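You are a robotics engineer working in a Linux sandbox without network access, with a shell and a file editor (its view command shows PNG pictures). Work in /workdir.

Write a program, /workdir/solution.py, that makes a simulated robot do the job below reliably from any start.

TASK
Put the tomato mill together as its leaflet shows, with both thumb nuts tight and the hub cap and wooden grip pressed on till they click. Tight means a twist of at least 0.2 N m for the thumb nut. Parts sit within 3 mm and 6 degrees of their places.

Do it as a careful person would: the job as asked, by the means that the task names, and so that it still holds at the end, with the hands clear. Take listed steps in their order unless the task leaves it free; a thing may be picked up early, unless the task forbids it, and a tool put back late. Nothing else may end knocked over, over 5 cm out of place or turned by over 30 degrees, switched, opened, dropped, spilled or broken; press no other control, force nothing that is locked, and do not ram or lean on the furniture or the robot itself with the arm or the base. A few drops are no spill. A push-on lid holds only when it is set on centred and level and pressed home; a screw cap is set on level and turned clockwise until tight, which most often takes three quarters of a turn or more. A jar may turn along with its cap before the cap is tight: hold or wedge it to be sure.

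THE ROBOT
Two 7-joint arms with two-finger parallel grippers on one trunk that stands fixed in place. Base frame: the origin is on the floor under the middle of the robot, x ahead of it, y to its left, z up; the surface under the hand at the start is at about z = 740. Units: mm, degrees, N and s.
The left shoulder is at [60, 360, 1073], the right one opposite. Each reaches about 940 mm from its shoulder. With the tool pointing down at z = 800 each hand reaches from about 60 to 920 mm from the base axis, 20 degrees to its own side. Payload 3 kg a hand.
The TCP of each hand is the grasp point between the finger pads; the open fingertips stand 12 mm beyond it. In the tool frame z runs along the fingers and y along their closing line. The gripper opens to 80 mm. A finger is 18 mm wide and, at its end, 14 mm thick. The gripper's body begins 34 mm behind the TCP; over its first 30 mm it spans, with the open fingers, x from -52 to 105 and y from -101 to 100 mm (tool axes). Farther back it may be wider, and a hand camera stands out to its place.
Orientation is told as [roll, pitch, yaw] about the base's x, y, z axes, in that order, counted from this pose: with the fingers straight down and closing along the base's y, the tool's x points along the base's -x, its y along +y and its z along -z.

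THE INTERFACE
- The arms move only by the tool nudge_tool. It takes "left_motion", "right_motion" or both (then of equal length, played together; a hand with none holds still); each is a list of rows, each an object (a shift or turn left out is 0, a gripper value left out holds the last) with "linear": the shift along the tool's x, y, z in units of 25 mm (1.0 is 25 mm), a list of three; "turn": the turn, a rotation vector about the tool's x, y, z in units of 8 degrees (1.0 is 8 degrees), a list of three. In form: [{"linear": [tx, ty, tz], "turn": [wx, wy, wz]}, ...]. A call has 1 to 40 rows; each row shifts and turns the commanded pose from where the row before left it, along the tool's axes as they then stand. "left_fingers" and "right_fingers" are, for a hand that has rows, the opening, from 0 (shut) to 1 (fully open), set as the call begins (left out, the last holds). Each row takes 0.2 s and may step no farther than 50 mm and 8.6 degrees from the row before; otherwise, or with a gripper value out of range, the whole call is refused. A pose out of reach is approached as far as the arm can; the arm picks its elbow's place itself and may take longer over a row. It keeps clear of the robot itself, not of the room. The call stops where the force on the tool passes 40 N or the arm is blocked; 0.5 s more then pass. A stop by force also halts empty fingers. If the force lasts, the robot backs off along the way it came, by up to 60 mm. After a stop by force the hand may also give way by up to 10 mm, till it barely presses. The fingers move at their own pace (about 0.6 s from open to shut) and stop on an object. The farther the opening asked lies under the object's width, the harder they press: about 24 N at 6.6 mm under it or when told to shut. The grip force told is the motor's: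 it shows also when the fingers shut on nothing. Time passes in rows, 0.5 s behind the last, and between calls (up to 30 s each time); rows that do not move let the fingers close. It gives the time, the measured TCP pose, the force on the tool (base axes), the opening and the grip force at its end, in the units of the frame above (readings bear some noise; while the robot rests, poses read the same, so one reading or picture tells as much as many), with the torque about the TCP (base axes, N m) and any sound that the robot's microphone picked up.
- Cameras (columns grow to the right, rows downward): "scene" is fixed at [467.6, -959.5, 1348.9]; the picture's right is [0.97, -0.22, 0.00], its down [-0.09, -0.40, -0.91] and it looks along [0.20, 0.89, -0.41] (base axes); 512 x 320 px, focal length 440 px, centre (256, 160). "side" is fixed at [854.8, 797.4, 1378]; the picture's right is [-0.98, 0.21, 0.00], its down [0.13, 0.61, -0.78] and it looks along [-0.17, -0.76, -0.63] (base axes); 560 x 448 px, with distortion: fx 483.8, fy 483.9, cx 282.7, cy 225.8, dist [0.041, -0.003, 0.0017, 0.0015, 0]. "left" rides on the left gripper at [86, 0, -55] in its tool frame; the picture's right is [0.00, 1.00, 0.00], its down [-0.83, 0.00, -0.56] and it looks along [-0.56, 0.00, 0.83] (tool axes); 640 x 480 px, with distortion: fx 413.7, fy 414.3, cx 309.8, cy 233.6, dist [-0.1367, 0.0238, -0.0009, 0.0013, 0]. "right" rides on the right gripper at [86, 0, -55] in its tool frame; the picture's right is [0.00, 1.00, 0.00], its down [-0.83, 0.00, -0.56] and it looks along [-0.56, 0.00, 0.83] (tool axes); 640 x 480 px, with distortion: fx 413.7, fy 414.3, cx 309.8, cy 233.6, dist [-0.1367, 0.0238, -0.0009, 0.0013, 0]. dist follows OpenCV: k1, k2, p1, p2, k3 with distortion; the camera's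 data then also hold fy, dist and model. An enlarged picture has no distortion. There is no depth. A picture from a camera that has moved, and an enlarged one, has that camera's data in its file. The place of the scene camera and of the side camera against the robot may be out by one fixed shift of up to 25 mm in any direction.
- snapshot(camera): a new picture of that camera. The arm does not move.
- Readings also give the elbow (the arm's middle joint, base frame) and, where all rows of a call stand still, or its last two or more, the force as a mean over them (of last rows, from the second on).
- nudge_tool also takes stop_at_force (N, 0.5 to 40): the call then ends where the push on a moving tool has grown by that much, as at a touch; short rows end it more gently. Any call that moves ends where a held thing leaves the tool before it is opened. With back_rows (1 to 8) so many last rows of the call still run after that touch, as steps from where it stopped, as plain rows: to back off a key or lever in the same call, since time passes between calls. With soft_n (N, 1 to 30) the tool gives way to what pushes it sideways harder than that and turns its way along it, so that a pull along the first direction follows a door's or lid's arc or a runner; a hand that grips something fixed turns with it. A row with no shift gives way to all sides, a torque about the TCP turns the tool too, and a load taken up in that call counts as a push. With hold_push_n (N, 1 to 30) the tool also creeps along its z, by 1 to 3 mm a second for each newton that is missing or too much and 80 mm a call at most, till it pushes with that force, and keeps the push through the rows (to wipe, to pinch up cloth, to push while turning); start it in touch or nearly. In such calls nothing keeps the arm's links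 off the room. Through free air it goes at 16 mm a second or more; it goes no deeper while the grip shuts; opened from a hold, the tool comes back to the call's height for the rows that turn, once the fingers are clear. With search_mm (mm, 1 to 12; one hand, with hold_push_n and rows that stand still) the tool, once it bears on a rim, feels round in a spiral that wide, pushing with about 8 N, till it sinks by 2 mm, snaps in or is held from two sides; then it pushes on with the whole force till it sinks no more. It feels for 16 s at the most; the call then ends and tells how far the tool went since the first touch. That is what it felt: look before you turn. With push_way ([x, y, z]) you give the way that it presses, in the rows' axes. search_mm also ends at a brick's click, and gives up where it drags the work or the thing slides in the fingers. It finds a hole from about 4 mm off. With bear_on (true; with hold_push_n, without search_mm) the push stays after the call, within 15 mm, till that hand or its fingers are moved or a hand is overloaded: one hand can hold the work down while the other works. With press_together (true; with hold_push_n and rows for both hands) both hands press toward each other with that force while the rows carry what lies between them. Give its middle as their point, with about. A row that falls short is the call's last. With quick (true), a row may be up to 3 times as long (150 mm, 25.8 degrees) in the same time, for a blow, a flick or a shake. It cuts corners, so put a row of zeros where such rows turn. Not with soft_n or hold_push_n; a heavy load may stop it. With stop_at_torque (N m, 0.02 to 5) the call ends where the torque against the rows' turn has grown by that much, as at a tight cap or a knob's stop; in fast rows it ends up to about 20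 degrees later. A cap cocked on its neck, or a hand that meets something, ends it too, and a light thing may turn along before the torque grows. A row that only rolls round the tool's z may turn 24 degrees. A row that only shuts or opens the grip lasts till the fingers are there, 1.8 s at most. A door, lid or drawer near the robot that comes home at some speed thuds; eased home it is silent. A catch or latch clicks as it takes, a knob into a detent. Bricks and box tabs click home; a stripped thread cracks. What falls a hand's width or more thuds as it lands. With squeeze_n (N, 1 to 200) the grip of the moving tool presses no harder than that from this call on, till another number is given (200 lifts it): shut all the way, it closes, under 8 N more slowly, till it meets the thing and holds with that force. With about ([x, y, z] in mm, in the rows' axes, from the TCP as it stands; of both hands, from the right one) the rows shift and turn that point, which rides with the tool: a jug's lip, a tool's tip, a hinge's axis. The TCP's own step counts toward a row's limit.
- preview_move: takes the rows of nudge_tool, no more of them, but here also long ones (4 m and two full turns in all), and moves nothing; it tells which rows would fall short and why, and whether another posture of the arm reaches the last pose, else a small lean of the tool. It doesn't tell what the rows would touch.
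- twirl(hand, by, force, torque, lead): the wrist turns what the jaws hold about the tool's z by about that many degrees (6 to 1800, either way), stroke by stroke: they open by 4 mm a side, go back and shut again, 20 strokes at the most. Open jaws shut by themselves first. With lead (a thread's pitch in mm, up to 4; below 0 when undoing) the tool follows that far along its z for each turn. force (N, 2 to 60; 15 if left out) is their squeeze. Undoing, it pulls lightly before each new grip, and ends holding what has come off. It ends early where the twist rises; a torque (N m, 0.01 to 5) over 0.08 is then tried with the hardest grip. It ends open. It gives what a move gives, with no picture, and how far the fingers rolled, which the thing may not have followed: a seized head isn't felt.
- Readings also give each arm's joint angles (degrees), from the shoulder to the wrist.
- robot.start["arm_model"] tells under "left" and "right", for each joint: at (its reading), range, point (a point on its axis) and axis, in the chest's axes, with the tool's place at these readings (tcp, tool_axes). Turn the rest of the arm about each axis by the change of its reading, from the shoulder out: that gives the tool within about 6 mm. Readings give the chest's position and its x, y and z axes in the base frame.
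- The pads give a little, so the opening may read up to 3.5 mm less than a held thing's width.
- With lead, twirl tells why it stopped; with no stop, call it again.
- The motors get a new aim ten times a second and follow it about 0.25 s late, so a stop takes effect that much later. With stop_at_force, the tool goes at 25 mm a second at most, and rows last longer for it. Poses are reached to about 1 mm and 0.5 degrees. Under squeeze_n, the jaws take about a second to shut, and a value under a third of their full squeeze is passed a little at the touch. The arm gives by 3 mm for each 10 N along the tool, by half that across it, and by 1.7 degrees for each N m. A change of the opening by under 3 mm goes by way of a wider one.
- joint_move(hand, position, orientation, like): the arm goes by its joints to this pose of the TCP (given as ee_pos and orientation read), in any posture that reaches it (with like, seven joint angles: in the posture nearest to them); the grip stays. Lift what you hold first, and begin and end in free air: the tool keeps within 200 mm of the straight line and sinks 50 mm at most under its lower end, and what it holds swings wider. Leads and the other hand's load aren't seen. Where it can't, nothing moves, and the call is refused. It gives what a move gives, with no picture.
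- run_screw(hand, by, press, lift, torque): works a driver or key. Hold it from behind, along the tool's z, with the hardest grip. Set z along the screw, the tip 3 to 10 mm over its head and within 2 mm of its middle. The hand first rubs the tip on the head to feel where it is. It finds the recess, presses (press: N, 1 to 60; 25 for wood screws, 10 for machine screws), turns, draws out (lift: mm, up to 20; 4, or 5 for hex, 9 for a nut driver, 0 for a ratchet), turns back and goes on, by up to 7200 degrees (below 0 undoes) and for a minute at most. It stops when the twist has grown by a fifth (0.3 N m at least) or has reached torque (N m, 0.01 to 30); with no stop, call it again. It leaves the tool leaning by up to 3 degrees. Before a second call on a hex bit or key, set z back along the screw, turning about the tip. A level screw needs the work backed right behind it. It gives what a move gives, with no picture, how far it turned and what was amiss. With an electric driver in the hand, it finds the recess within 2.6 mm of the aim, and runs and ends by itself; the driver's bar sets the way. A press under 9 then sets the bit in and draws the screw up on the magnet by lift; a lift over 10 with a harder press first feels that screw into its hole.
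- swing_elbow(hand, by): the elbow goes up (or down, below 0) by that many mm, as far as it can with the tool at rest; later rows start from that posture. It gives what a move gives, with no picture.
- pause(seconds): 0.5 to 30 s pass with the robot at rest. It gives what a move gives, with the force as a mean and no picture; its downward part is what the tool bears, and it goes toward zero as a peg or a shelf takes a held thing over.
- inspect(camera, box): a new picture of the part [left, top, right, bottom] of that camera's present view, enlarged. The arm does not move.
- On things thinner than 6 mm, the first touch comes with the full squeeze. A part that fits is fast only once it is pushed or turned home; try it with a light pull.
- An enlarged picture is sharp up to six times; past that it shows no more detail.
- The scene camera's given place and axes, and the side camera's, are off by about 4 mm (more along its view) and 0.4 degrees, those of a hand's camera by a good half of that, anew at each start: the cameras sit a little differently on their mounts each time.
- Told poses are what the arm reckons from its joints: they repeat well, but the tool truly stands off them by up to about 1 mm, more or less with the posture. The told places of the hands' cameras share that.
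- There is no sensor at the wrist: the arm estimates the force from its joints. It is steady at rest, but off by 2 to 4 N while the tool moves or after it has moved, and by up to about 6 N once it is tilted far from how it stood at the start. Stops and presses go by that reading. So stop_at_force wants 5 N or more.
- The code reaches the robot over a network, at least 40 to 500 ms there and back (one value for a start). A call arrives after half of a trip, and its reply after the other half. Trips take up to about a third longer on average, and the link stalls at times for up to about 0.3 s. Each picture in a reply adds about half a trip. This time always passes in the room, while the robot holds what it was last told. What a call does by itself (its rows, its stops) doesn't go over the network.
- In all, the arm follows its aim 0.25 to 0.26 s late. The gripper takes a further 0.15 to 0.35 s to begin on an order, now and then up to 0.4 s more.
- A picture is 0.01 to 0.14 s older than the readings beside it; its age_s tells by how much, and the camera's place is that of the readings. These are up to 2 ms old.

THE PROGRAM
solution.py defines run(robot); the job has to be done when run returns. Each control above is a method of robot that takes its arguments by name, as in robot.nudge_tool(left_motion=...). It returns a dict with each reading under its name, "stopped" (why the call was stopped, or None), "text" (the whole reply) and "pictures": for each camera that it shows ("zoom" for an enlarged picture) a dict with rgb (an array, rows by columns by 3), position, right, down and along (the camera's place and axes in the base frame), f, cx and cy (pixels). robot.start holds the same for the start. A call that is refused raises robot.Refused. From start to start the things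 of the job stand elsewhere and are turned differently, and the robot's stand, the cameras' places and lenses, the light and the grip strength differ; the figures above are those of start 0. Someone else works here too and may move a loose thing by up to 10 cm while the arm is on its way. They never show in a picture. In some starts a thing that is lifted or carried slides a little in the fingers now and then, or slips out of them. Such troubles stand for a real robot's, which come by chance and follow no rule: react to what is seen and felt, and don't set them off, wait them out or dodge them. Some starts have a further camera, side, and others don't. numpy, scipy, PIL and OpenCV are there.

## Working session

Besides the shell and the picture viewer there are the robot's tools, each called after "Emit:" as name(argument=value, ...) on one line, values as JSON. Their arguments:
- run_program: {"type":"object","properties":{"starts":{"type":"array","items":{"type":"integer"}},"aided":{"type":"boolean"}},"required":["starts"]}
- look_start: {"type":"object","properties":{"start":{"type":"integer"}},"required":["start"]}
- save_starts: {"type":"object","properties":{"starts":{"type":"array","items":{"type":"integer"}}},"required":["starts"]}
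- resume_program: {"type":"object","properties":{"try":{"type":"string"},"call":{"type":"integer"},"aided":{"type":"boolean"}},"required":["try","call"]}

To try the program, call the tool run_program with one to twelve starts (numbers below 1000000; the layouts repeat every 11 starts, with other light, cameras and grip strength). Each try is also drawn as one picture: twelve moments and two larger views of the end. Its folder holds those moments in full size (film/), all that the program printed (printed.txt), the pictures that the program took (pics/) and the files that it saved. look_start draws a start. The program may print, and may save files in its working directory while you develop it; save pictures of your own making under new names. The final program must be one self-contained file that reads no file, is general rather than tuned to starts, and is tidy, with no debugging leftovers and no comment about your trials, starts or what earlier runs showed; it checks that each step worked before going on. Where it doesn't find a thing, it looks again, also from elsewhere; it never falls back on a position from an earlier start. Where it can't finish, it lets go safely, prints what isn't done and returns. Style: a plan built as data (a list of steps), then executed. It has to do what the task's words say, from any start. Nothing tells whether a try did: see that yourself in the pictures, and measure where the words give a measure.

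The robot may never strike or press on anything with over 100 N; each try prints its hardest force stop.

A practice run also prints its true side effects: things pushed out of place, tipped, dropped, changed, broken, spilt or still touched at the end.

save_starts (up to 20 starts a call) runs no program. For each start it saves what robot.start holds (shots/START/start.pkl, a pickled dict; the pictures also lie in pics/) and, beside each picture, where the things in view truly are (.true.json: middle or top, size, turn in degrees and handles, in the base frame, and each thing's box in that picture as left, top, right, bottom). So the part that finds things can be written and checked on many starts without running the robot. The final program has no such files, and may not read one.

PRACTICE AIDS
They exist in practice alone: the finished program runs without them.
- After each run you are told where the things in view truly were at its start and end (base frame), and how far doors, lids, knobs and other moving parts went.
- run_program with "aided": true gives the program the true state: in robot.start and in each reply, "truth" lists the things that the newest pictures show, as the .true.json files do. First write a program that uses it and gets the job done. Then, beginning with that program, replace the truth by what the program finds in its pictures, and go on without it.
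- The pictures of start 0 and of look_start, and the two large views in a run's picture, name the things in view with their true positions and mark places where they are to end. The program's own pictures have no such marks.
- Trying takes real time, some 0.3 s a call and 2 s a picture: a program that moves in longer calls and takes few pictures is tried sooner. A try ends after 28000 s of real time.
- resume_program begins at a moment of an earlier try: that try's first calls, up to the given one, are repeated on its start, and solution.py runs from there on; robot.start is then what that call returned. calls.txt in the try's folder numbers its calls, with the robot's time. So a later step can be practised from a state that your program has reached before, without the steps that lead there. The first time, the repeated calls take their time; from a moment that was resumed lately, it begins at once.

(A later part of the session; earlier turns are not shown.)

```bash
cd /workdir && cat src/a_shapes.py src/b_models.py src/c_vision.py
```

```text
"""Put the tomato mill together.

The left hand builds the mill with its fingers pointing down. The right hand fetches what lies
beyond the left one's reach and watches each fit from the side. Parts are found by matching solid
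models of them to the hand cameras' pictures. Units are mm, degrees and N; poses are 4 x 4 matrices.
"""
import functools
import itertools
from collections import namedtuple

import cv2
import numpy as np
from scipy import ndimage
from scipy.spatial import cKDTree
from scipy.spatial.transform import Rotation

# ---------------------------------------------------------------- poses

X, Y, Z = np.eye(3)


def pose(at=(0, 0, 0), turn=(0, 0, 0)):
    """A pose from a place and a rotation vector in degrees."""
    T = np.eye(4)
    T[:3, :3] = cv2.Rodrigues(np.radians(np.asarray(turn, float)))[0]
    T[:3, 3] = at
    return T


def inverse(T):
    out = np.eye(4)
    out[:3, :3] = T[:3, :3].T
    out[:3, 3] = -T[:3, 3] @ T[:3, :3]
    return out


def apply(T, points):
    return np.asarray(points, float) @ T[:3, :3].T + T[:3, 3]


def nudged(T, shift=(0, 0, 0), turn=(0, 0, 0)):
    """T shifted along the base axes and turned about its own origin."""
    out = pose(turn=turn) @ T
    out[:3, 3] = T[:3, 3] + shift
    return out


def turn_of(R):
    return np.degrees(Rotation.from_matrix(R[:3, :3]).as_rotvec())


def heading(v):
    return float(np.degrees(np.arctan2(v[1], v[0])))


def towards(angle):
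    return np.array([np.cos(np.radians(angle)), np.sin(np.radians(angle)), 0.0])


def wrap(angle, period=360):
    return (angle + period / 2) % period - period / 2


def tilt_of(T):
    return float(np.degrees(np.arccos(np.clip(T[2, 2], -1, 1))))


def unit(v):
    return v / (np.linalg.norm(v, axis=-1, keepdims=True) + 1e-12)


def flat(v):
    return float(np.hypot(v[0], v[1]))


def dots(a, b):
    return np.einsum("...i,...i->...", a, b)


# ---------------------------------------------------------------- solid models


class Solid:
    """A regular section with the given radius at each height, drawn out along x and y by stretch."""

    def __init__(self, profile, sides=64, at=None, stretch=(0, 0), hollow=False, tone="steel"):
        self.r, self.z = np.array(profile, float).T
        self.sides, self.stretch, self.hollow, self.tone = sides, np.array(stretch, float), hollow, tone
        self.at = np.eye(4) if at is None else at
        self.back = inverse(self.at)

    def depth(self, points):
        p = apply(self.back, points)
        x, y = (np.maximum(np.abs(p[..., k]) - self.stretch[k], 0) for k in (0, 1))
        if self.sides == 4:
            out = np.maximum(x, y)
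        elif self.sides == 6:
            out = np.maximum(x, 0.5 * x + 0.866 * y)
        else:
            out = np.hypot(x, y)
        z = p[..., 2]
        return np.minimum(np.interp(z, self.z, self.r) - out, np.minimum(z - self.z[0], self.z[-1] - z))

    def mesh(self):
        """Rings of corners from the bottom's middle to the top's, and the normals of the faces between."""
        step = 2 * np.pi / self.sides
        angles = (np.arange(self.sides) + 0.5) * step
        ring = np.stack([np.cos(angles), np.sin(angles)], 1) / (np.cos(step / 2) if self.sides <= 6 else 1)
        r, z = np.r_[0, self.r, 0], np.r_[self.z[0], self.z, self.z[-1]]
        xy = r[:, None, None] * ring + np.sign(ring) * self.stretch * (r > 0)[:, None, None]
        corners = np.dstack([xy, np.repeat(z[:, None], self.sides, 1)])
        slope = unit(np.stack([np.diff(z), -np.diff(r)], 1))
        normals = np.dstack([np.outer(slope[:, 0], np.cos(angles + step / 2)),
                             np.outer(slope[:, 0], np.sin(angles + step / 2)),
                             np.repeat(slope[:, 1:], self.sides, 1)])
        return apply(self.at, corners), normals @ self.at[:3, :3].T * (-1 if self.hollow else 1)

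    def edges(self, step):
        """Points on the mesh's edges, with their directions and the normals on either side."""
        corners, normals = self.mesh()
        rows = []
        for k in range(1, len(corners) - 1):
            ring = np.vstack([corners[k], corners[k][:1]])
            run = np.r_[0, np.cumsum(np.linalg.norm(np.diff(ring, axis=0), axis=1))]
            s = np.arange(step / 2, run[-1], step)
            i = np.searchsorted(run, s) - 1
            way = unit(ring[i + 1] - ring[i])
            rows.append(np.stack([ring[i] + way * (s - run[i])[:, None], way, normals[k - 1, i], normals[k, i]], 1))
            rise = corners[k + 1] - corners[k]
            count = int(round(np.linalg.norm(rise[0]) / step)) if k < len(corners) - 2 else 0
            for share in (np.arange(count) + 0.5) / max(count, 1):
                rows.append(np.stack([corners[k] + share * rise, unit(rise), np.roll(normals[k], 1, 0), normals[k]], 1))
        return np.concatenate(rows)

    def skin(self, step):
        """Points strewn over the faces, with their normals."""
        corners, normals = self.mesh()
        a, b, c, d = corners[:-1], np.roll(corners, -1, 1)[:-1], corners[1:], np.roll(corners, -1, 1)[1:]
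        area = np.linalg.norm(np.cross(d - a, c - b), axis=-1).ravel() / 2
        chance = np.random.default_rng(0)
        count = int(area.sum() / step ** 2) + 4
        i = np.searchsorted(np.cumsum(area), (np.arange(count) + 0.5) / count * area.sum())
        a, b, c, d = (v.reshape(-1, 3)[i] for v in (a, b, c, d))
        s, t = chance.random((2, count, 1))
        return np.stack([(a + s * (b - a)) * (1 - t) + (c + s * (d - c)) * t, normals.reshape(-1, 3)[i]], 1)


def box(low, high, at=None, tone="steel"):
    low, high = np.array(low, float), np.array(high, float)
    half = (high - low) / 2
    r = min(half[:2])
    place = (np.eye(4) if at is None else at) @ pose((low + high) / 2)
    return Solid([(r, -half[2]), (r, half[2])], 4, place, half[:2] - r, tone=tone)


def bore(r, z0, z1, x=0.0, sides=64, tone="steel"):
    return Solid([(r, z0), (r, z1)], sides, pose((x, 0, 0)), hollow=True, tone=tone)


class Shape:
    """A body made of solids, less the hollow ones."""

    def __init__(self, solids, step=1.5):
        self.solids, self.step = solids, step
        rows = np.concatenate([s.edges(step) for s in solids])
        p, _, a, b = rows.transpose(1, 0, 2)
        crease = dots(a, b) < 0.8
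        inside = sum(self.depth(p + 0.3 * (i * a + j * b)) > 0 for i in (1, -1) for j in (1, -1))
        smooth = (self.depth(p + 0.3 * a) < 0) & (self.depth(p - 0.3 * a) > 0)
        keep = np.where(crease, inside % 2 == 1, smooth)
        self.lines, self.crease = rows[keep], crease[keep]
        skins = [s.skin(2 * step) for s in solids]
        tones = np.concatenate([[s.tone] * len(k) for s, k in zip(solids, skins)])
        p, n = np.concatenate(skins).transpose(1, 0, 2)
        keep = (self.depth(p + 0.3 * n) < 0) & (self.depth(p - 0.3 * n) > 0)
        self.skin, self.normals, self.tones = p[keep], n[keep], tones[keep]
        points = np.vstack([self.skin, self.lines[self.crease, 0]])
        self.low, self.high = points.min(0), points.max(0)
        self.middle = (self.low + self.high) / 2
        self.radius = float(np.linalg.norm(points - self.middle, axis=1).max())
        order = np.argsort(-np.linalg.norm(points - self.middle, axis=1))
        self.cloud = points[order][np.unique(np.round(points[order] / 5), axis=0, return_index=True)[1]]

    def depth(self, points):
        """About how far each point lies inside (below 0: outside)."""
        depth = np.max([s.depth(points) for s in self.solids if not s.hollow], 0)
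        for s in self.solids:
            if s.hollow:
                depth = np.minimum(depth, -s.depth(points))
        return depth

    def bottom(self, T):
        """The height of the lowest point in the pose T."""
        return float((self.lines[:, 0] @ T[2, :3]).min() + T[2, 3])

    def outline(self, eye):
        """The edges that face the eye, as points and directions."""
        p, way, a, b = self.lines.transpose(1, 0, 2)
        front_a, front_b = dots(eye - p, a) > 0, dots(eye - p, b) > 0
        keep = (front_a != front_b) | self.crease
        return p[keep], way[keep]

    def hides(self, points, eye):
        """Which of the points this body hides from the eye."""
        way = unit(eye - points) + 1e-9
        a, b = (self.low - points) / way, (self.high - points) / way
        near = np.maximum(np.minimum(a, b).max(1), 1.2)
        far = np.minimum(np.maximum(a, b).min(1), np.linalg.norm(eye - points, axis=1))
        hidden = np.zeros(len(points), bool)
        counts = np.maximum(np.ceil((far - near) / 1.8), 0).astype(int)
        ray = np.repeat(np.arange(len(points)), counts)
        along = near[ray] + 1.8 * (np.arange(len(ray)) - np.repeat(np.cumsum(counts) - counts, counts))
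        if len(ray):
            hidden[ray[self.depth(points[ray] + along[:, None] * way[ray]) > 0.25]] = True
        return hidden


POST = 78.0        # the posts' distance from the mill's axis
CRANK = 48.0       # the crank pin's distance from the axis


def post(x):
    return Solid([(8, 18), (8, 123), (4, 123), (4, 173), (3.2, 173.5), (2.9, 176)], at=pose((x, 0, 0)))


def paddle(angle):
    return box((10.5, -10, -1.7), (36, 10, 1.7), pose(turn=(0, 0, angle)) @ pose((0, 6.3, 9), (46, 0, 0)), "black")


SHAPES = {
    "stand": Shape([Solid([(8, 4), (8, 16), (6, 18)], stretch=(87, 49.5), tone="red"), Solid([(20, 0), (20, 4)]),
                    Solid([(47.3, 18), (47.3, 22)], tone="red"), bore(43, 18, 22, tone="red"),
                    post(POST), post(-POST)], 1.5),
    "cup": Shape([Solid([(41, 0), (41, 52)], tone="white"), bore(38, 3, 52, tone="white")], 3),
    "bowl": Shape([Solid([(44, 0), (44, 7), (63, 50)]), box((-91, -12, 45), (91, 12, 50)),
                   Solid([(34, 0), (34, 3), (41, 3), (41, 7), (60, 50)], hollow=True),
                   bore(5, 45, 50, POST), bore(5, 45, 50, -POST)], 2.5),
    "sieve": Shape([Solid([(40, 0), (40, 3), (6, 3), (6, 16), (4.5, 21)])], 2),
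    "spindle": Shape([Solid([(11.3, 0), (12, 14), (12, 25)], tone="black"), Solid([(7, 25), (7, 80.5), (6, 81.5)]),
                      Solid([(5.1, 81.5), (5.1, 92), (4.1, 94)], 6), Solid([(3, 94), (3, 100), (2, 102)]),
                      paddle(31.8), paddle(151.8), paddle(271.8), bore(6.5, 0, 19, tone="black")], 1.2),
    "sleeve": Shape([Solid([(9.45, 0), (9.45, 22)], tone="black"), bore(4.5, 0, 22, tone="black")], 1),
    "spring": Shape([Solid([(10.1, 0), (10.1, 40.6)], tone="wire"), bore(8.3, 0, 41, tone="wire")], 1),
    "bridge": Shape([box((-91, -14, 0), (91, 14, 12), tone="red"), bore(7.8, 0, 12, tone="red"),
                     bore(4.9, 0, 12, POST, tone="red"), bore(4.9, 0, 12, -POST, tone="red")], 2),
    "nut": Shape([Solid([(8, 0), (8, 4.4), (13.5, 4.4), (13.5, 13.8)], tone="brass"), bore(4.4, 0, 14, tone="brass")], 1),
    "crank": Shape([Solid([(12.3, 0), (12.3, 12)]), box((8, -6.5, 0), (56, 6.5, 12)), bore(5.4, 0, 12, sides=6),
                    Solid([(4, 12), (4, 26), (3, 28)], at=pose((CRANK, 0, 0)))], 1),
    "cap": Shape([Solid([(10.3, 0), (10.3, 11.2), (9.6, 12.8), (5, 13.7), (1, 14)], tone="red"), bore(3.3, 0, 9, tone="red")], 1),
    "grip": Shape([Solid([(12.5, 0), (12.5, 33.5), (11.7, 35.3), (1, 36)], tone="wood"), bore(4.3, 0, 18, tone="wood")], 1),
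}

# Edges of the finger on the tool's +y side, measured from its pad's face.
FINGER_EDGES = np.array([
    [(8.4, 13.4, 9.35), (8.3, 1.5, 9.45)], [(8.68, 14.44, 7.0), (9.02, 14.23, -5.8)],
    [(8.35, 9.36, 8.5), (8.7, 9.35, 0.0)], [(8.6, 7.98, -6.76), (-7.4, 8.0, -6.77)],
    [(-8.4, 0.7, -6.2), (-8.06, 7.4, -6.57)], [(-8.8, 8.5, -7.6), (-10.3, 16.3, -21.5)],
    [(9.0, 16.1, -7.4), (10.0, 22.0, -17.0)]])
FINGER = Shape([box((-9.5, 0, -7), (9.5, 15, 12)),
                box((-11, 0, -26), (11, 8.5, 1), pose((0, 7.3, -6.5), (30, 0, 0))),
                box((-11.5, 15.5, -40), (11.5, 28, -22))], 3)
# What the hand takes up besides its fingers: body, plug, camera with its bracket, wrist and cable.
PALM = Shape([box((-24, -101, -60), (24, 101, -34)), box((-32, -102, -112), (32, 102, -42)),
              box((-53, -30, -85), (-24, 30, -39)), box((70, -16, -85), (108, 16, -44)),
              box((24, -16, -105), (90, 16, -62)), Solid([(52, -330), (52, -105)]),
              box((-25, 0, -165), (25, 92, -112), pose(turn=(0, 0, -45)))], 4)


# ---------------------------------------------------------------- pictures

TABLE = 740.0
CAMERA = pose((86, 0, -55)) @ pose(turn=(0, -34.2, 0)) @ pose(turn=(0, 0, 90))   # in the tool frame
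# Colours as log(red / green) and log(blue / green) against the table's grey, and how far they may stray.
TONES = {"red": (1.25, -0.05, 0.55), "brass": (0.25, -1.2, 0.5), "wood": (0.33, -0.5, 0.2),
         "steel": (0, 0, 0.16), "wire": (0, 0, 0.16), "white": (0.03, -0.05, 0.12), "black": (0, 0, 0.35)}


def finger_bodies(tool, opening):
    return [(FINGER, tool @ pose(turn=(0, 0, angle)) @ pose((0, opening / 2, 0))) for angle in (0, 180)]


def in_sight(points, eye, bodies):
    """Which of the points none of the bodies hides from the eye."""
    seen = np.ones(len(points), bool)
    for shape, T in bodies:
        back = inverse(T)
        seen[seen] = ~shape.hides(apply(back, points[seen]), apply(back, eye))
    return seen


class View:
    """A picture of a hand's camera, with the hand's pose and opening when it was taken."""

    def __init__(self, picture, hand, tool, opening, mount=CAMERA, grey=None):
        self.image = np.asarray(picture["rgb"], np.float32)
        self.focal = np.array([picture["f"], picture.get("fy") or picture["f"]], float)
        self.centre = np.array([picture["cx"], picture["cy"]], float) - 0.5
        self.lens = np.zeros(5) if picture.get("dist") is None else np.array(picture["dist"], float)
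        self.size = np.array(self.image.shape[1::-1])
        self.hand, self.tool, self.opening, self.grey, self.blockers = hand, tool, opening, grey, []
        self.smooth = cv2.GaussianBlur(self.image, (0, 0), max(0.7, self.focal[0] / 1500))
        self.mount_at(mount)

    def mount_at(self, mount):
        self.camera = self.tool @ mount
        self.shift(np.eye(4))
        self.fingers = finger_bodies(self.tool, self.opening)
        self.free = np.ones(self.image.shape[:2], np.uint8)
        for shape, T in self.fingers:
            for solid in shape.solids:
                spots = self.project(apply(T, solid.edges(4)[:, 0]), keep=True)
                cv2.fillConvexPoly(self.free, cv2.convexHull(np.round(spots).astype(np.int32)), 0)

    def shift(self, move):
        self.camera = move @ self.camera
        self.eye, self.back = self.camera[:3, 3], inverse(self.camera)

    def project(self, points, keep=False):
        """Pixels of points; those behind the camera or far off its view are sent out of the picture."""
        p = apply(self.back, points)
        depth = np.maximum(p[..., 2], 1)
        x, y = p[..., 0] / depth, p[..., 1] / depth
        k1, k2, p1, p2, _ = self.lens
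        r2 = np.minimum(x * x + y * y, 1.7)
        gain = 1 + k1 * r2 + k2 * r2 * r2
        spots = np.stack([x * gain + 2 * p1 * x * y + p2 * (r2 + 2 * x * x),
                          y * gain + p1 * (r2 + 2 * y * y) + 2 * p2 * x * y], -1) * self.focal + self.centre
        return spots if keep else np.where((p[..., 2] > 20)[..., None], spots, -1000)

    def within(self, spots, border=3):
        return ((spots >= border) & (spots < self.size - 1 - border)).all(-1)

    def sample(self, spots, image=None):
        shape = spots.shape[:-1]
        grid = spots.reshape(len(spots), -1, 2).astype(np.float32)
        out = cv2.remap(self.smooth if image is None else image, grid, None, cv2.INTER_LINEAR,
                        borderMode=cv2.BORDER_REPLICATE)
        return out.reshape(shape + out.shape[2:])

    def sees(self, points, bodies):
        """Which of the points lie in the picture and aren't hidden by the fingers or the bodies."""
        seen = self.within(self.project(points))
        seen[seen] = in_sight(points[seen], self.eye, self.fingers + self.blockers + bodies)
        return seen

    def tone(self, colours, tone):
        """How well colours of this picture go with the named tone, from 0 to 1."""
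        red, blue, spread = TONES[tone]
        c = np.log((colours + 6) / (self.grey + 6))
        off_red, off_blue = c[..., 0] - c[..., 1] - red, c[..., 2] - c[..., 1] - blue
        match = np.exp(-(off_red ** 2 + off_blue ** 2) / (2 * spread ** 2))
        if tone == "black":
            match = match * np.clip((-0.25 - c[..., 1]) / 0.35, 0, 1)
        if tone == "white":
            match = match * np.clip((c[..., 1] + 0.35) / 0.35, 0, 1)
        return match


# ---------------------------------------------------------------- fitting a model to pictures

REACH = 14      # samples on either side of an edge


class Fit(namedtuple("Fit", "pose edges colour shown")):
    """A fitted pose, the shares of its edges that were found and of its colours that match, and how much of it shows."""

    @property
    def quality(self):
        return self.edges * min(1.0, self.colour / 0.3)

    @property
    def good(self):
        return self.quality > 0.38 and self.shown > 0.04


def profiles(view, points, ways, span):
    """Edge strength across each model edge, within span mm, and how a shift of the point moves across it."""
    spots = view.project(points)
    slopes = np.stack([view.project(points + 0.1 * axis) - spots for axis in (X, Y, Z)], -1) / 0.1
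    along = np.einsum("nij,nj->ni", slopes, ways)
    weight = np.linalg.norm(along, axis=1)
    along = unit(along)
    across = along[:, ::-1] * (1, -1)
    gradient = np.einsum("ni,nij->nj", across, slopes)
    scale = np.linalg.norm(gradient, axis=1)
    blur = max(1.0, view.focal[0] / 900)
    pitch = np.maximum(span * scale / (REACH - 2), 0.6 * blur)
    offsets = np.arange(-REACH - 1, REACH + 2)[None, :, None] * pitch[:, None, None] * across[:, None]
    reach = np.maximum(0.4 * scale, 0.9)[:, None, None] * along[:, None]
    colours = sum(view.sample(spots[:, None] + offsets + k * reach) for k in (-1, 0, 1)) / 3
    level = np.sqrt(colours.mean(-1)[:, 1:-1] + 20)
    change = np.linalg.norm(colours[:, 2:] - colours[:, :-2], axis=-1) / level
    floor = max(0.3, 2.0 * np.percentile(change, 30))
    return change, floor, gradient / scale[:, None], pitch / scale, np.minimum(weight / scale, 1), 1 / scale


def peaks(change, floor, pitch):
    """The four strongest edges of each profile: their offsets in mm and their strengths."""
    before, here, after = change[:, :-2], change[:, 1:-1], change[:, 2:]
    top = np.where((here > before) & (here >= after), here, 0)
    best = np.argsort(-top, 1)[:, :4]
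    before, here, after, top = (np.take_along_axis(v, best, 1) for v in (before, here, after, top))
    offset = best + 1 - REACH + np.clip(0.5 * (before - after) / np.minimum(before - 2 * here + after, -1e-6), -0.5, 0.5)
    strength = top ** 2 / (top ** 2 + floor ** 2) * (0.35 + 0.65 * top / (top[:, :1] + 1e-6))
    return offset * pitch[:, None], strength


def fit_edges(edges, T, views, spread, spans, axes=None):
    """Move the pose T till the model's edges lie on the pictures' edges.

    edges(view, T) gives the visible edges in the model's frame. spread is how far T may be out: three
    shifts and three turns along the axes given (the base's, if none). Returns the pose and the share
    of the edges that were found.
    """
    basis = np.kron(np.eye(2), np.eye(3) if axes is None else axes[:3, :3]) * np.maximum(spread, 1e-3)
    start, state, found = T, np.zeros(6), 0.0
    for turn, span in enumerate(spans):
        rows = []
        if turn < 2:
            models = [edges(view, T) for view in views]
        for view, (points, ways) in zip(views, models):
            if len(points) > 5:
                arms = points @ T[:3, :3].T
                change, floor, gradient, pitch, weight, pixel = profiles(view, arms + T[:3, 3], ways @ T[:3, :3].T, span)
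                slope = np.hstack([gradient, np.radians(np.cross(arms, gradient))]) @ basis
                rows.append((slope, *peaks(change, floor, pitch), weight, pixel))
        if not rows:
            break
        slope, offset, strength, weight, pixel = (np.concatenate(v) for v in zip(*rows))
        count, step = len(slope), np.zeros(6)
        grain = np.maximum(0.7 * pixel, 0.15)
        if turn == 0:
            step = best_step(slope, offset, strength * weight[:, None], span)
        for width in np.geomspace(max(span / 5, 0.3), max(span / 12, 0.2), 6):
            width = np.maximum(width, grain)
            miss = offset - (slope @ step)[:, None]
            share = strength * np.exp(-0.5 * (miss / width[:, None]) ** 2)
            total = share.sum(1)
            trust = weight * total / (total + 0.25) / width ** 2 * min(1.0, 16 * len(rows) / count)
            normal = slope.T @ (slope * trust[:, None]) + np.eye(6)
            pull = slope.T @ (trust * (share * miss).sum(1) / (total + 1e-9)) - (state + step)
            step = step + np.linalg.solve(normal, pull)
        miss = (offset - (slope @ step)[:, None]) / np.maximum(grain * 1.3, 0.35)[:, None]
        found = float(np.average((strength * np.exp(-0.5 * miss ** 2)).max(1), weights=weight + 1e-6))
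        state = state + step
        move = basis @ state
        T = nudged(start, move[:3], move[3:])
    return T, found


def best_step(slope, offset, strength, span):
    """The step that meets the most edges, out of a grid over the three ways that move them most."""
    every = max(1, len(slope) // 250)
    slope, offset, strength = slope[::every], offset[::every], strength[::every]
    sizes, ways = np.linalg.eigh(slope.T @ slope / len(slope))
    width = span / 7
    ladders = []
    for size, way in zip(np.sqrt(np.maximum(sizes[-3:], 1e-9)), ways.T[-3:]):
        limit = min(2.5, span / (1.4 * size))
        rungs = int(min(limit * size * 1.4 / width, 7))
        ladders.append(np.outer(np.linspace(-limit, limit, 2 * rungs + 1) * (rungs > 0), way))
    steps = (ladders[0][:, None, None] + ladders[1][None, :, None] + ladders[2][None, None]).reshape(-1, 6)
    grid = np.linspace(-2 * span, 2 * span, 85)
    table = (strength[:, :, None] * np.exp(-0.5 * ((offset[:, :, None] - grid) / width) ** 2)).max(1)
    cells = np.clip(np.round((steps @ slope.T - grid[0]) / (grid[1] - grid[0])), 0, 84).astype(int)
    return steps[np.argmax(table[np.arange(len(slope)), cells].mean(1) - 0.004 * (steps ** 2).sum(1))]


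def fit(bodies, views, spread, others=(), spans=(5, 2, 1), axes=None, near=None):
    """Fit the bodies as one to the views, and tell the first one's pose.

    others are bodies that may hide them; near, if given, picks the points of theirs that count.
    """
    start = bodies[0][1]
    members = [(shape, inverse(start) @ T) for shape, T in bodies]
    others = [(shape, T) for shape, T in others if flat((T - start)[:3, 3]) < shape.radius + 220]

    def pick(view, T, points, most):
        """Of points in the first body's frame, a fair sample, and which of that sample the view shows."""
        wanted = np.flatnonzero(near(apply(T, points))) if near else np.arange(len(points))
        wanted = wanted[::view.within(view.project(apply(T, points[wanted]))).sum() // most + 1]
        return wanted, view.sees(apply(T, points[wanted]), [(shape, T @ at) for shape, at in members] + others)

    def edges(view, T):
        lines = [(shape.outline(apply(inverse(T @ at), view.eye)), at) for shape, at in members]
        points = np.vstack([apply(at, points) for (points, _), at in lines])
        ways = np.vstack([ways @ at[:3, :3].T for (_, ways), at in lines])
        wanted, seen = pick(view, T, points, 600)
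        return points[wanted[seen]], ways[wanted[seen]]

    T, found = fit_edges(edges, start, views, spread, spans, axes)
    shape, matches, shown = bodies[0][0], [np.zeros(0)], 0.0
    for view in views:
        front = np.flatnonzero(dots(unit(apply(inverse(T), view.eye) - shape.skin), shape.normals) > 0.25)
        wanted, seen = pick(view, T, shape.skin[front] + 0.3 * shape.normals[front], 150)
        shown, seen = max(shown, seen.sum() / max(len(seen), 1)), front[wanted[seen]]
        for tone in set(shape.tones[seen]):
            spots = view.project(apply(T, shape.skin[seen[shape.tones[seen] == tone]]))
            matches.append(view.tone(view.sample(spots), tone))
    matches = np.concatenate(matches)
    return Fit(T, found, float(matches.mean()) if len(matches) else 0.0, shown)


def find_mount(views):
    """Where the camera truly sits on the hand, from the fingers' edges in its pictures."""
    share = np.linspace(0, 1, 14)[:, None, None]
    points = (FINGER_EDGES[:, 0] * (1 - share) + FINGER_EDGES[:, 1] * share).reshape(-1, 3)
    ways = np.tile(unit(FINGER_EDGES[:, 1] - FINGER_EDGES[:, 0]), (len(share), 1))
    back = inverse(CAMERA)

    def edges(view, T):
        near = points + (0, view.opening / 2, 0)
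        p, w = np.vstack([near, near * (1, -1, 1)]), np.vstack([ways, ways * (1, -1, 1)])
        p, w = apply(back, p), w @ back[:3, :3].T
        seen = view.within(view.project(apply(T, p)))
        return p[seen], w[seen]

    for view in views:
        view.eye, view.back = np.zeros(3), np.eye(4)
    tries = [fit_edges(edges, pose((0, 0, depth)), views, (3, 3, 4, 0.05, 0.05, 0.3), (7, 2, 1, 0.7))
             for depth in (-10, -5, 0, 5, 10)]
    T, found = max(tries, key=lambda t: t[1])
    return CAMERA @ inverse(T), found
```

```bash
cd /workdir && cat src/d_search.py src/e_hands.py src/f_parts.py
```

```text
# ---------------------------------------------------------------- searching the table


class Sweep:
    """The edges and tones of several views, laid out on level planes over a patch of the table."""

    def __init__(self, views, low, high, cell):
        self.views, self.cell, self.low = views, cell, np.array(low, float)
        self.knots = np.ceil((np.array(high) - low) / (8 * cell)).astype(int)
        self.shape = tuple(8 * self.knots)
        self.cache = {}

    def places(self, cells):
        return self.low + (np.asarray(cells) + 0.5) * self.cell

    def warps(self, z):
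        """For each view, the pixels of the plane's cells and whether it shows them."""
        if ("warps", z) not in self.cache:
            knots = self.places(8 * np.moveaxis(np.indices(self.knots), 0, -1) + 3.5)
            points = np.dstack([knots, np.full(self.knots, TABLE + z)])
            warps = []
            for view in self.views:
                spots = cv2.resize(view.project(points).astype(np.float32), self.shape[::-1])
                shown = cv2.remap(view.free, spots, None, cv2.INTER_NEAREST)
                shown[:4], shown[-4:], shown[:, :4], shown[:, -4:] = 0, 0, 0, 0
                warps.append((view, spots, cv2.erode(shown, None).astype(np.float32)))
            self.cache["warps", z] = [w for w in warps if w[2].any()]
        return self.cache["warps", z]

    def layer(self, what, z):
        """A tone's match, or a part of the edges' structure tensor, averaged over the views."""
        z = 3 * round(z / 3)
        if (what, z) not in self.cache:
            names = (what,) if what in TONES and what != "wire" else ("straight", "slant", "wire")
            totals, count = np.zeros((len(names), *self.shape), np.float32), 1e-3
            for view, spots, shown in self.warps(z):
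                colours = view.sample(spots)
                if len(names) == 1:
                    totals += shown * view.tone(colours, what)
                else:
                    gx, gy = (cv2.Sobel(np.log(colours + 25), -1, i, 1 - i, scale=1 / 8) for i in (0, 1))
                    xx, xy, yy = dots(gx, gx), dots(gx, gy), dots(gy, gy)
                    grey = np.exp(-(np.log((colours[..., 0] + 6) / (colours[..., 2] + 6) * view.grey[2] / view.grey[0]) / 0.25) ** 2)
                    totals += np.array([xx - yy, 2 * xy, (xx + yy) * grey]) * (shown / (xx + yy + 0.003))
                count = count + shown
            self.cache.update({(name, z): total / count for name, total in zip(names, totals)})
        return self.cache[what, z]

    def add(self, score, what, point, factor):
        """Add to each cell's score what the layer shows at this offset from it."""
        (i, j), (n, m) = np.round(point[:2] / self.cell).astype(int), self.shape
        part = self.layer(what, point[2])[max(i, 0):max(n + min(i, 0), 0), max(j, 0):max(m + min(j, 0), 0)]
        score[max(-i, 0):max(-i, 0) + len(part), max(-j, 0):max(-j, 0) + part.shape[1]] += part * float(factor)

    def cover(self, points):
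        """The cells within the points' hull, seen from above."""
        cells = np.round((points[:, :2] - self.low) / self.cell - 0.5).astype(np.int32)
        return cv2.fillConvexPoly(np.zeros(self.shape, np.uint8), cv2.convexHull(cells[:, ::-1].copy()), 1) > 0

    def guesses(self, shape, rest, period, others, count):
        """The likeliest poses of a shape that lies as in rest, turned by up to period about the vertical."""
        rest = nudged(rest, -apply(rest, shape.middle) * (1, 1, 0))
        eye = apply(inverse(rest), (0.1, 0.2, 1e4))
        points, ways = shape.outline(eye)
        keep = ~shape.hides(points, eye) & (np.abs(ways @ rest[2, :3]) < 0.8) & (points @ rest[2, :3] < 60)
        keep = np.flatnonzero(keep)[::keep.sum() // 60 + 1]
        points, ways = apply(rest, points[keep]), np.angle((ways[keep] @ rest[:3, :3].T) @ (1, 1j, 0))
        skin = np.flatnonzero(shape.skin @ rest[2, :3] < 60)
        skin = skin[::len(skin) // 25 + 1]
        best, angles = np.full(self.shape, -1, np.float32), np.zeros(self.shape)
        step = np.degrees(2 * self.cell / np.linalg.norm(points[:, :2], axis=1).max())
        for angle in np.linspace(0, period, int(period / step) + 1, endpoint=False):
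            T = pose((0, 0, -TABLE), (0, 0, angle))
            score = np.zeros(self.shape, np.float32)
            for point, twice in zip(apply(T, points), 2 * (ways + np.radians(angle))):
                self.add(score, "straight", point, -np.cos(twice) / len(points))
                self.add(score, "slant", point, -np.sin(twice) / len(points))
            for point, tone in zip(apply(T @ rest, shape.skin[skin]), shape.tones[skin]):
                self.add(score, tone, point, 0.5 / len(skin))
            angles[score > best] = angle
            best = np.maximum(best, score)
        for other, T in others:
            best[self.cover(apply(T, other.cloud))] = -1
        tops = np.argwhere((best == ndimage.maximum_filter(best, int(14 / self.cell))) & (best > 0.3))
        tops = tops[np.argsort(-best[tuple(tops.T)])[:count]]
        return [(float(best[i, j]), pose((*self.places((i, j)), 0), (0, 0, angles[i, j])) @ rest) for i, j in tops]


def table_grey(view):
    """The table's colour in a view of it."""
    points = np.array([(x, y, TABLE) for x in range(560, 900, 12) for y in range(-300, 420, 12)])
    spots = view.project(points)
    return np.median(view.sample(spots[view.within(spots)]), 0)


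# ---------------------------------------------------------------- the hands


class Trouble(Exception):
    """Something didn't go as meant; the step may be tried again after a new look round."""


DOWN = pose(turn=(0, 180, 0))


def tool_pose(at, yaw, lean=(0, 0, 0)):
    """The fingers straight down at this yaw, then leant over by a level rotation vector."""
    return pose(at, lean) @ pose(turn=(0, 0, yaw)) @ DOWN


def lean_of(T):
    return unit(np.cross(T[:3, 2], Z)) * (180 - tilt_of(T))


def yaw_of(T):
    return heading((pose(turn=-lean_of(T)) @ T @ DOWN)[:3, 0])


def raised(T, height):
    return nudged(T, (0, 0, height))


class Hand:
    """One arm with its gripper and camera. aim is the pose that it was last told to take."""

    def __init__(self, robot, name, readings):
        self.robot, self.name, self.readings = robot, name, readings
        model = robot.start["arm_model"][name]
        self.shoulder = robot.start["chest position"] + np.array(model["point"][1]) @ robot.start["chest axes"]
        self.side = np.sign(self.shoulder[1])
        self.rolls = np.sort(-np.sign(np.dot(model["axis"][6], model["tool_axes"][2])) * np.array(model["range"][6]))
        self.home = tool_pose(self.shoulder + (400, -20 * self.side, 30), 0)
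        self.aim, self.mount, self.grey = self.tool, CAMERA, None
        self.held, self.grasp, self.heard = None, None, ""
        self.wide = View(robot.start["pictures"][name], name, self.tool, self.width)

    @property
    def tool(self):
        T = pose(self.readings[self.name + "_ee_pos"])
        T[:3, :3] = Rotation.from_euler("xyz", self.readings[self.name + "_orientation"], degrees=True).as_matrix()
        return T @ DOWN

    @property
    def width(self):
        return self.readings[self.name + "_width"]

    def bodies(self):
        return [(PALM, self.tool)] + finger_bodies(self.tool, self.width)

    def call(self, control, **arguments):
        reply = getattr(self.robot, control)(**arguments)
        self.readings.update({key: value for key, value in reply.items() if key.startswith(("left_", "right_"))})
        self.heard += str(reply.get("heard") or "")
        return reply

    def yaw(self, T):
        """The yaw of a pose, counted the way that the wrist can turn to it."""
        straight = heading(T[:3, 3] - self.shoulder) + self.rolls.mean()
        return straight + wrap(yaw_of(T) - straight)

    def strain(self, T):
        """How awkward a pose is for the arm; infinite where it is out of reach."""
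        wrist = T[:3, 3] - 210 * T[:3, 2] - self.shoulder
        stretch = np.linalg.norm(wrist - 88 * unit(wrist - (wrist @ T[:3, 2]) * T[:3, 2]))
        roll = self.yaw(T) - heading(T[:3, 3] - self.shoulder)
        spare = min(roll - self.rolls[0], self.rolls[1] - roll)
        apart = flat(T[:3, 3] - 200 * T[:3, 2] - self.home[:3, 3] * (1, -1, 1))      # from the other hand at rest
        if not 280 < stretch < 715 or spare < 10 or apart < 245:
            return np.inf
        return 2 * max(stretch - 695, 0) + 0.7 * max(35 - spare, 0)

    def line(self, start, goal, pace, swing=8):
        """Poses after start up to goal, at most pace mm and swing degrees apart."""
        a, b = (np.r_[T[:3, 3], lean_of(T), self.yaw(T)] for T in (start, goal))
        change = b - a
        count = max(np.linalg.norm(change[:3]) / pace, (np.linalg.norm(change[3:6]) + abs(change[6])) / swing, 1)
        count = int(np.ceil(count - 1e-6))
        return [tool_pose(p[:3], p[6], p[3:6]) for p in a + np.outer(np.arange(1, count + 1) / count, change)]

    def rows(self, poses):
        steps = [inverse(a) @ b for a, b in zip([self.aim] + poses, poses)]
        return {self.name + "_motion": [{"linear": (s[:3, 3] / 25).tolist(), "turn": (turn_of(s) / 8).tolist()}
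                                        for s in steps]}

    def can_follow(self, corners):
        """Ask the robot whether the arm gets through these poses."""
        legs = [self.line(a, b, 400, 60) for a, b in zip([self.aim] + corners, corners)]
        return "fall short" not in self.call("preview_move", **self.rows(sum(legs, [])))["text"]

    def follow(self, poses, **options):
        """Go through the poses; tells why the arm stopped, if it did."""
        for first in range(0, len(poses), 40):
            piece = poses[first:first + 40]
            stopped = self.call("nudge_tool", **self.rows(piece), **options)["stopped"]
            if self.held and ("left the tool" in (stopped or "") or self.width < 0.5 * self.held.width):
                part, self.held, self.aim = self.held, None, self.tool
                part.pose = None
                raise Trouble(f"the {part.kind} slipped out of the fingers")
            if stopped:
                way = unit(piece[-1][:3, 3] - self.aim[:3, 3])
                straight = "stop_at_force" in options
                self.aim = nudged(self.aim, way * (way @ (self.tool - self.aim)[:3, 3])) if straight else self.tool
                return stopped
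            self.aim = piece[-1]
        return None

    def move(self, corners, pace=45, **options):
        """Move through free air, and take what the arm ends off its aim into the reckoning."""
        legs = [self.line(a, b, pace) for a, b in zip([self.aim] + corners, corners)]
        stopped = self.follow(sum(legs, []), **options)
        shift, turn = (self.tool - self.aim)[:3, 3], turn_of(self.tool @ inverse(self.aim))
        self.aim = nudged(self.aim, shift - 0.6 * np.clip(shift, -0.8, 0.8), turn - 0.6 * np.clip(turn, -0.4, 0.4))
        if stopped or np.linalg.norm(shift) > 12:
            raise Trouble(f"the {self.name} hand didn't get where it was sent ({stopped or 'out of reach'})")

    def feel(self, goal, force=6, pace=2):
        """Move straight to the goal, gently; tells whether a touch ended the move."""
        return bool(self.follow(self.line(self.aim, goal, pace), stop_at_force=force))

    def fingers(self, opening):
        """Open to so many mm, or shut with 0."""
        self.follow([self.aim] * (3 if opening == 0 else 2), **{self.name + "_fingers": min(opening / 80, 1.0)})

    def look(self, points=None):
        """A picture of all that the camera sees, or an enlarged one of these points."""
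        if points is None:
            picture = self.call("snapshot", camera=self.name)["pictures"][self.name]
        else:
            spots = np.clip(self.wide.project(apply(self.wide.tool @ inverse(self.tool), points)), 0, self.wide.size)
            half = np.array([4, 3]) * np.clip((np.ptp(spots, axis=0) / (8, 6)).max() + 7, 14, 80)
            middle = np.clip((spots.min(0) + spots.max(0)) / 2, half, self.wide.size - half)
            frame = [int(round(v)) for v in (*(middle - half), *(middle + half))]
            picture = self.call("inspect", camera=self.name, box=frame)["pictures"]["zoom"]
        return View(picture, self.name, self.tool, self.width, self.mount, self.grey)


# ---------------------------------------------------------------- the parts and how they are held

Grasp = namedtuple("Grasp", "pose cost fits")       # the tool's pose in the part's frame; fits: good for fitting it
# period: the turn about its axis that brings a part back to the same look (0: round); flips: both ends are
# alike; rests: the directions in its own frame that may point up when it lies on the table, the right one first.
Kind = namedtuple("Kind", "period flips rests width grasps")
PITCHES = (0, 13, 26, 38, 45, 64, 77, 90, 103, 116, 154, 167)


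def pinches(heights, back, spins=range(0, 360, 15), pitches=PITCHES):
    """Grasps across a part's axis, from above or pitched about the line that the fingers close on."""
    return [Grasp(pose((0, 0, height), (0, 0, spin)) @ pose(turn=(0, sign * pitch, 0)) @ DOWN @ pose((0, 0, -behind)),
                  8 * rank + 6 * (behind > back), pitch == 0)
            for rank, height in enumerate(heights) for spin in spins for pitch in pitches
            for sign in ((1, -1) if pitch else (1,)) for behind in ((back, 8) if pitch else (back,))]


def bar_pinches(offsets, height, back):
    """Grasps across a bar, at its middle or, when that can't be got at, farther along."""
    return [Grasp(pose((sign * offset, 0, height), (0, sign * pitch, 0)) @ DOWN @ pose((0, 0, -back), (0, 0, flip)),
                  1.3 * offset + pitch, offset == pitch == 0)
            for offset in offsets for sign in (1, -1) for pitch in PITCHES[:5] for flip in (0, 180)]


def rim_pinches(radius, height, lean, spins):
    """Grasps of a wall from above."""
    return [Grasp(pose(turn=(0, 0, spin)) @ pose((0, radius, height), (-lean, 0, 0)) @ DOWN @ pose(turn=(0, 0, flip)),
                  0, True) for spin in spins for flip in (0, 180)]


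KINDS = {
    "stand": Kind(180, False, [Z], 4, []),
    "bridge": Kind(180, True, [Z], 28, bar_pinches((0, 12, 25, 45, 70), 8, 6)),
    "bowl": Kind(180, False, [Z], 4, rim_pinches(59.7, 46, 24, (-15, 0, 15, 165, 180, 195))),
    "cup": Kind(0, False, [Z], 3, rim_pinches(39.5, 50, 0, range(0, 360, 15))),
    "spindle": Kind(120, False, [Z], 14, pinches([71, 58], 3)),
    "sieve": Kind(0, False, [Z], 11, pinches([17], 3, pitches=PITCHES[:5])),
    "crank": Kind(360, False, [Z], 24.5, pinches([9.5], 6, (-30, -15, 0, 15, 30, 150, 165, 180, 195, 210), PITCHES[:3])),
    "grip": Kind(0, False, [Z, X, -Z], 24, pinches([26, 12], 6)),
    "nut": Kind(0, False, [Z, X, -Z], 26.5, pinches([9], 6)),
    "sleeve": Kind(0, True, [Z, X], 18.5, pinches([16], 6)),
    "cap": Kind(0, False, [Z, X, -Z], 20, pinches([8.5], 6)),
    "spring": Kind(0, True, [Z, X], 20, pinches([35], 5)),
}
SPARE = 14      # how much wider than a part the fingers open


class Part:
    """A part of the mill. Its pose is None while it isn't known."""

    def __init__(self, kind):
        self.kind, self.shape = kind, SHAPES[kind]
        self.period, self.flips, self.rests, self.width, self.grasps = KINDS[kind]
        self.pose, self.fitted = None, False

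    def points(self, T=None):
        return apply(self.pose if T is None else T, self.shape.cloud)

    def middle(self):
        return apply(self.pose, self.shape.middle)

    def resting(self, turned, floor=TABLE):
        """The pose raised or lowered till the part just touches the floor."""
        return raised(turned, floor - self.shape.bottom(turned))

    def rest_poses(self, floor=TABLE):
        """Each way that the part may lie, with the turn after which it looks the same."""
        poses = [pose(turn=unit(np.cross(up, Z) + 1e-6 * Y) * np.degrees(np.arccos(up[2]))) for up in self.rests]
        return [(self.resting(T, floor), self.period if abs(T[2, 2]) > 0.999 else 180 if self.flips else 360) for T in poses]

    def turned_over(self, T):
        return T @ pose(2 * self.shape.middle * Z, (0, 180, 0))

    def upright(self):
        return abs(self.pose[2, 2]) > 0.95 if self.flips else self.pose[2, 2] > 0.95

    def alike(self, T):
        """The poses in which the part looks as it does in T."""
        turns = [T @ pose(turn=(0, 0, angle)) for angle in range(0, 360, self.period or 15)]
        return turns + [self.turned_over(U) for U in turns if self.flips]


@functools.cache
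def finger_points(opening):
    return np.vstack([apply(T, shape.cloud) for shape, T in finger_bodies(np.eye(4), opening)])


def hand_points(opening):
    return np.vstack([finger_points(round(opening)), PALM.cloud])


class Relief:
    """How high the things on the table stand, cell by cell."""
    CELL, LOW, SHAPE = 2, np.array([380, -560]), (340, 560)

    def __init__(self, points):
        self.heights = {0: np.full(self.SHAPE, TABLE, np.float32)}
        np.maximum.at(self.heights[0], self.cells(points), points[:, 2].astype(np.float32))

    @classmethod
    def cells(cls, points):
        cells = np.clip(((points[..., :2] - cls.LOW) / cls.CELL).astype(int), 0, np.subtract(cls.SHAPE, 1))
        return cells[..., 0], cells[..., 1]

    @classmethod
    def inland(cls, points):
        """How far each cell lies inside the hull of the points."""
        outline = cv2.convexHull(np.stack(cls.cells(points)[::-1], 1).astype(np.int32))
        return cls.CELL * cv2.distanceTransform(cv2.fillConvexPoly(np.zeros(cls.SHAPE, np.uint8), outline, 1), cv2.DIST_L2, 3)

    def widened(self, berth):
        """The heights with each thing grown by berth mm to all sides."""
        if berth not in self.heights:
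            x, y = np.indices((berth // self.CELL * 2 + 1,) * 2) - berth // self.CELL
            disc = np.hypot(x, y) < berth / self.CELL + 0.5
            self.heights[berth] = cv2.dilate(self.heights[0], disc.astype(np.uint8))
        return self.heights[berth]

    def gap(self, points, berth):
        """The least height of the points over anything within berth mm of them."""
        return float((points[:, 2] - self.widened(berth)[self.cells(points)]).min())

    def crowding(self, tool, opening):
        """How tight it is for the open hand to come down to this pose; infinite where it doesn't fit."""
        fingers, palm = apply(tool, finger_points(round(opening))), apply(tool, PALM.cloud)
        for cost, berth in ((0, 14), (6, 8), (20, 4), (45, 2)):
            if self.gap(fingers, berth) > 0.8 and self.gap(palm, berth + 4) > 3.5:
                return cost
        return np.inf
```

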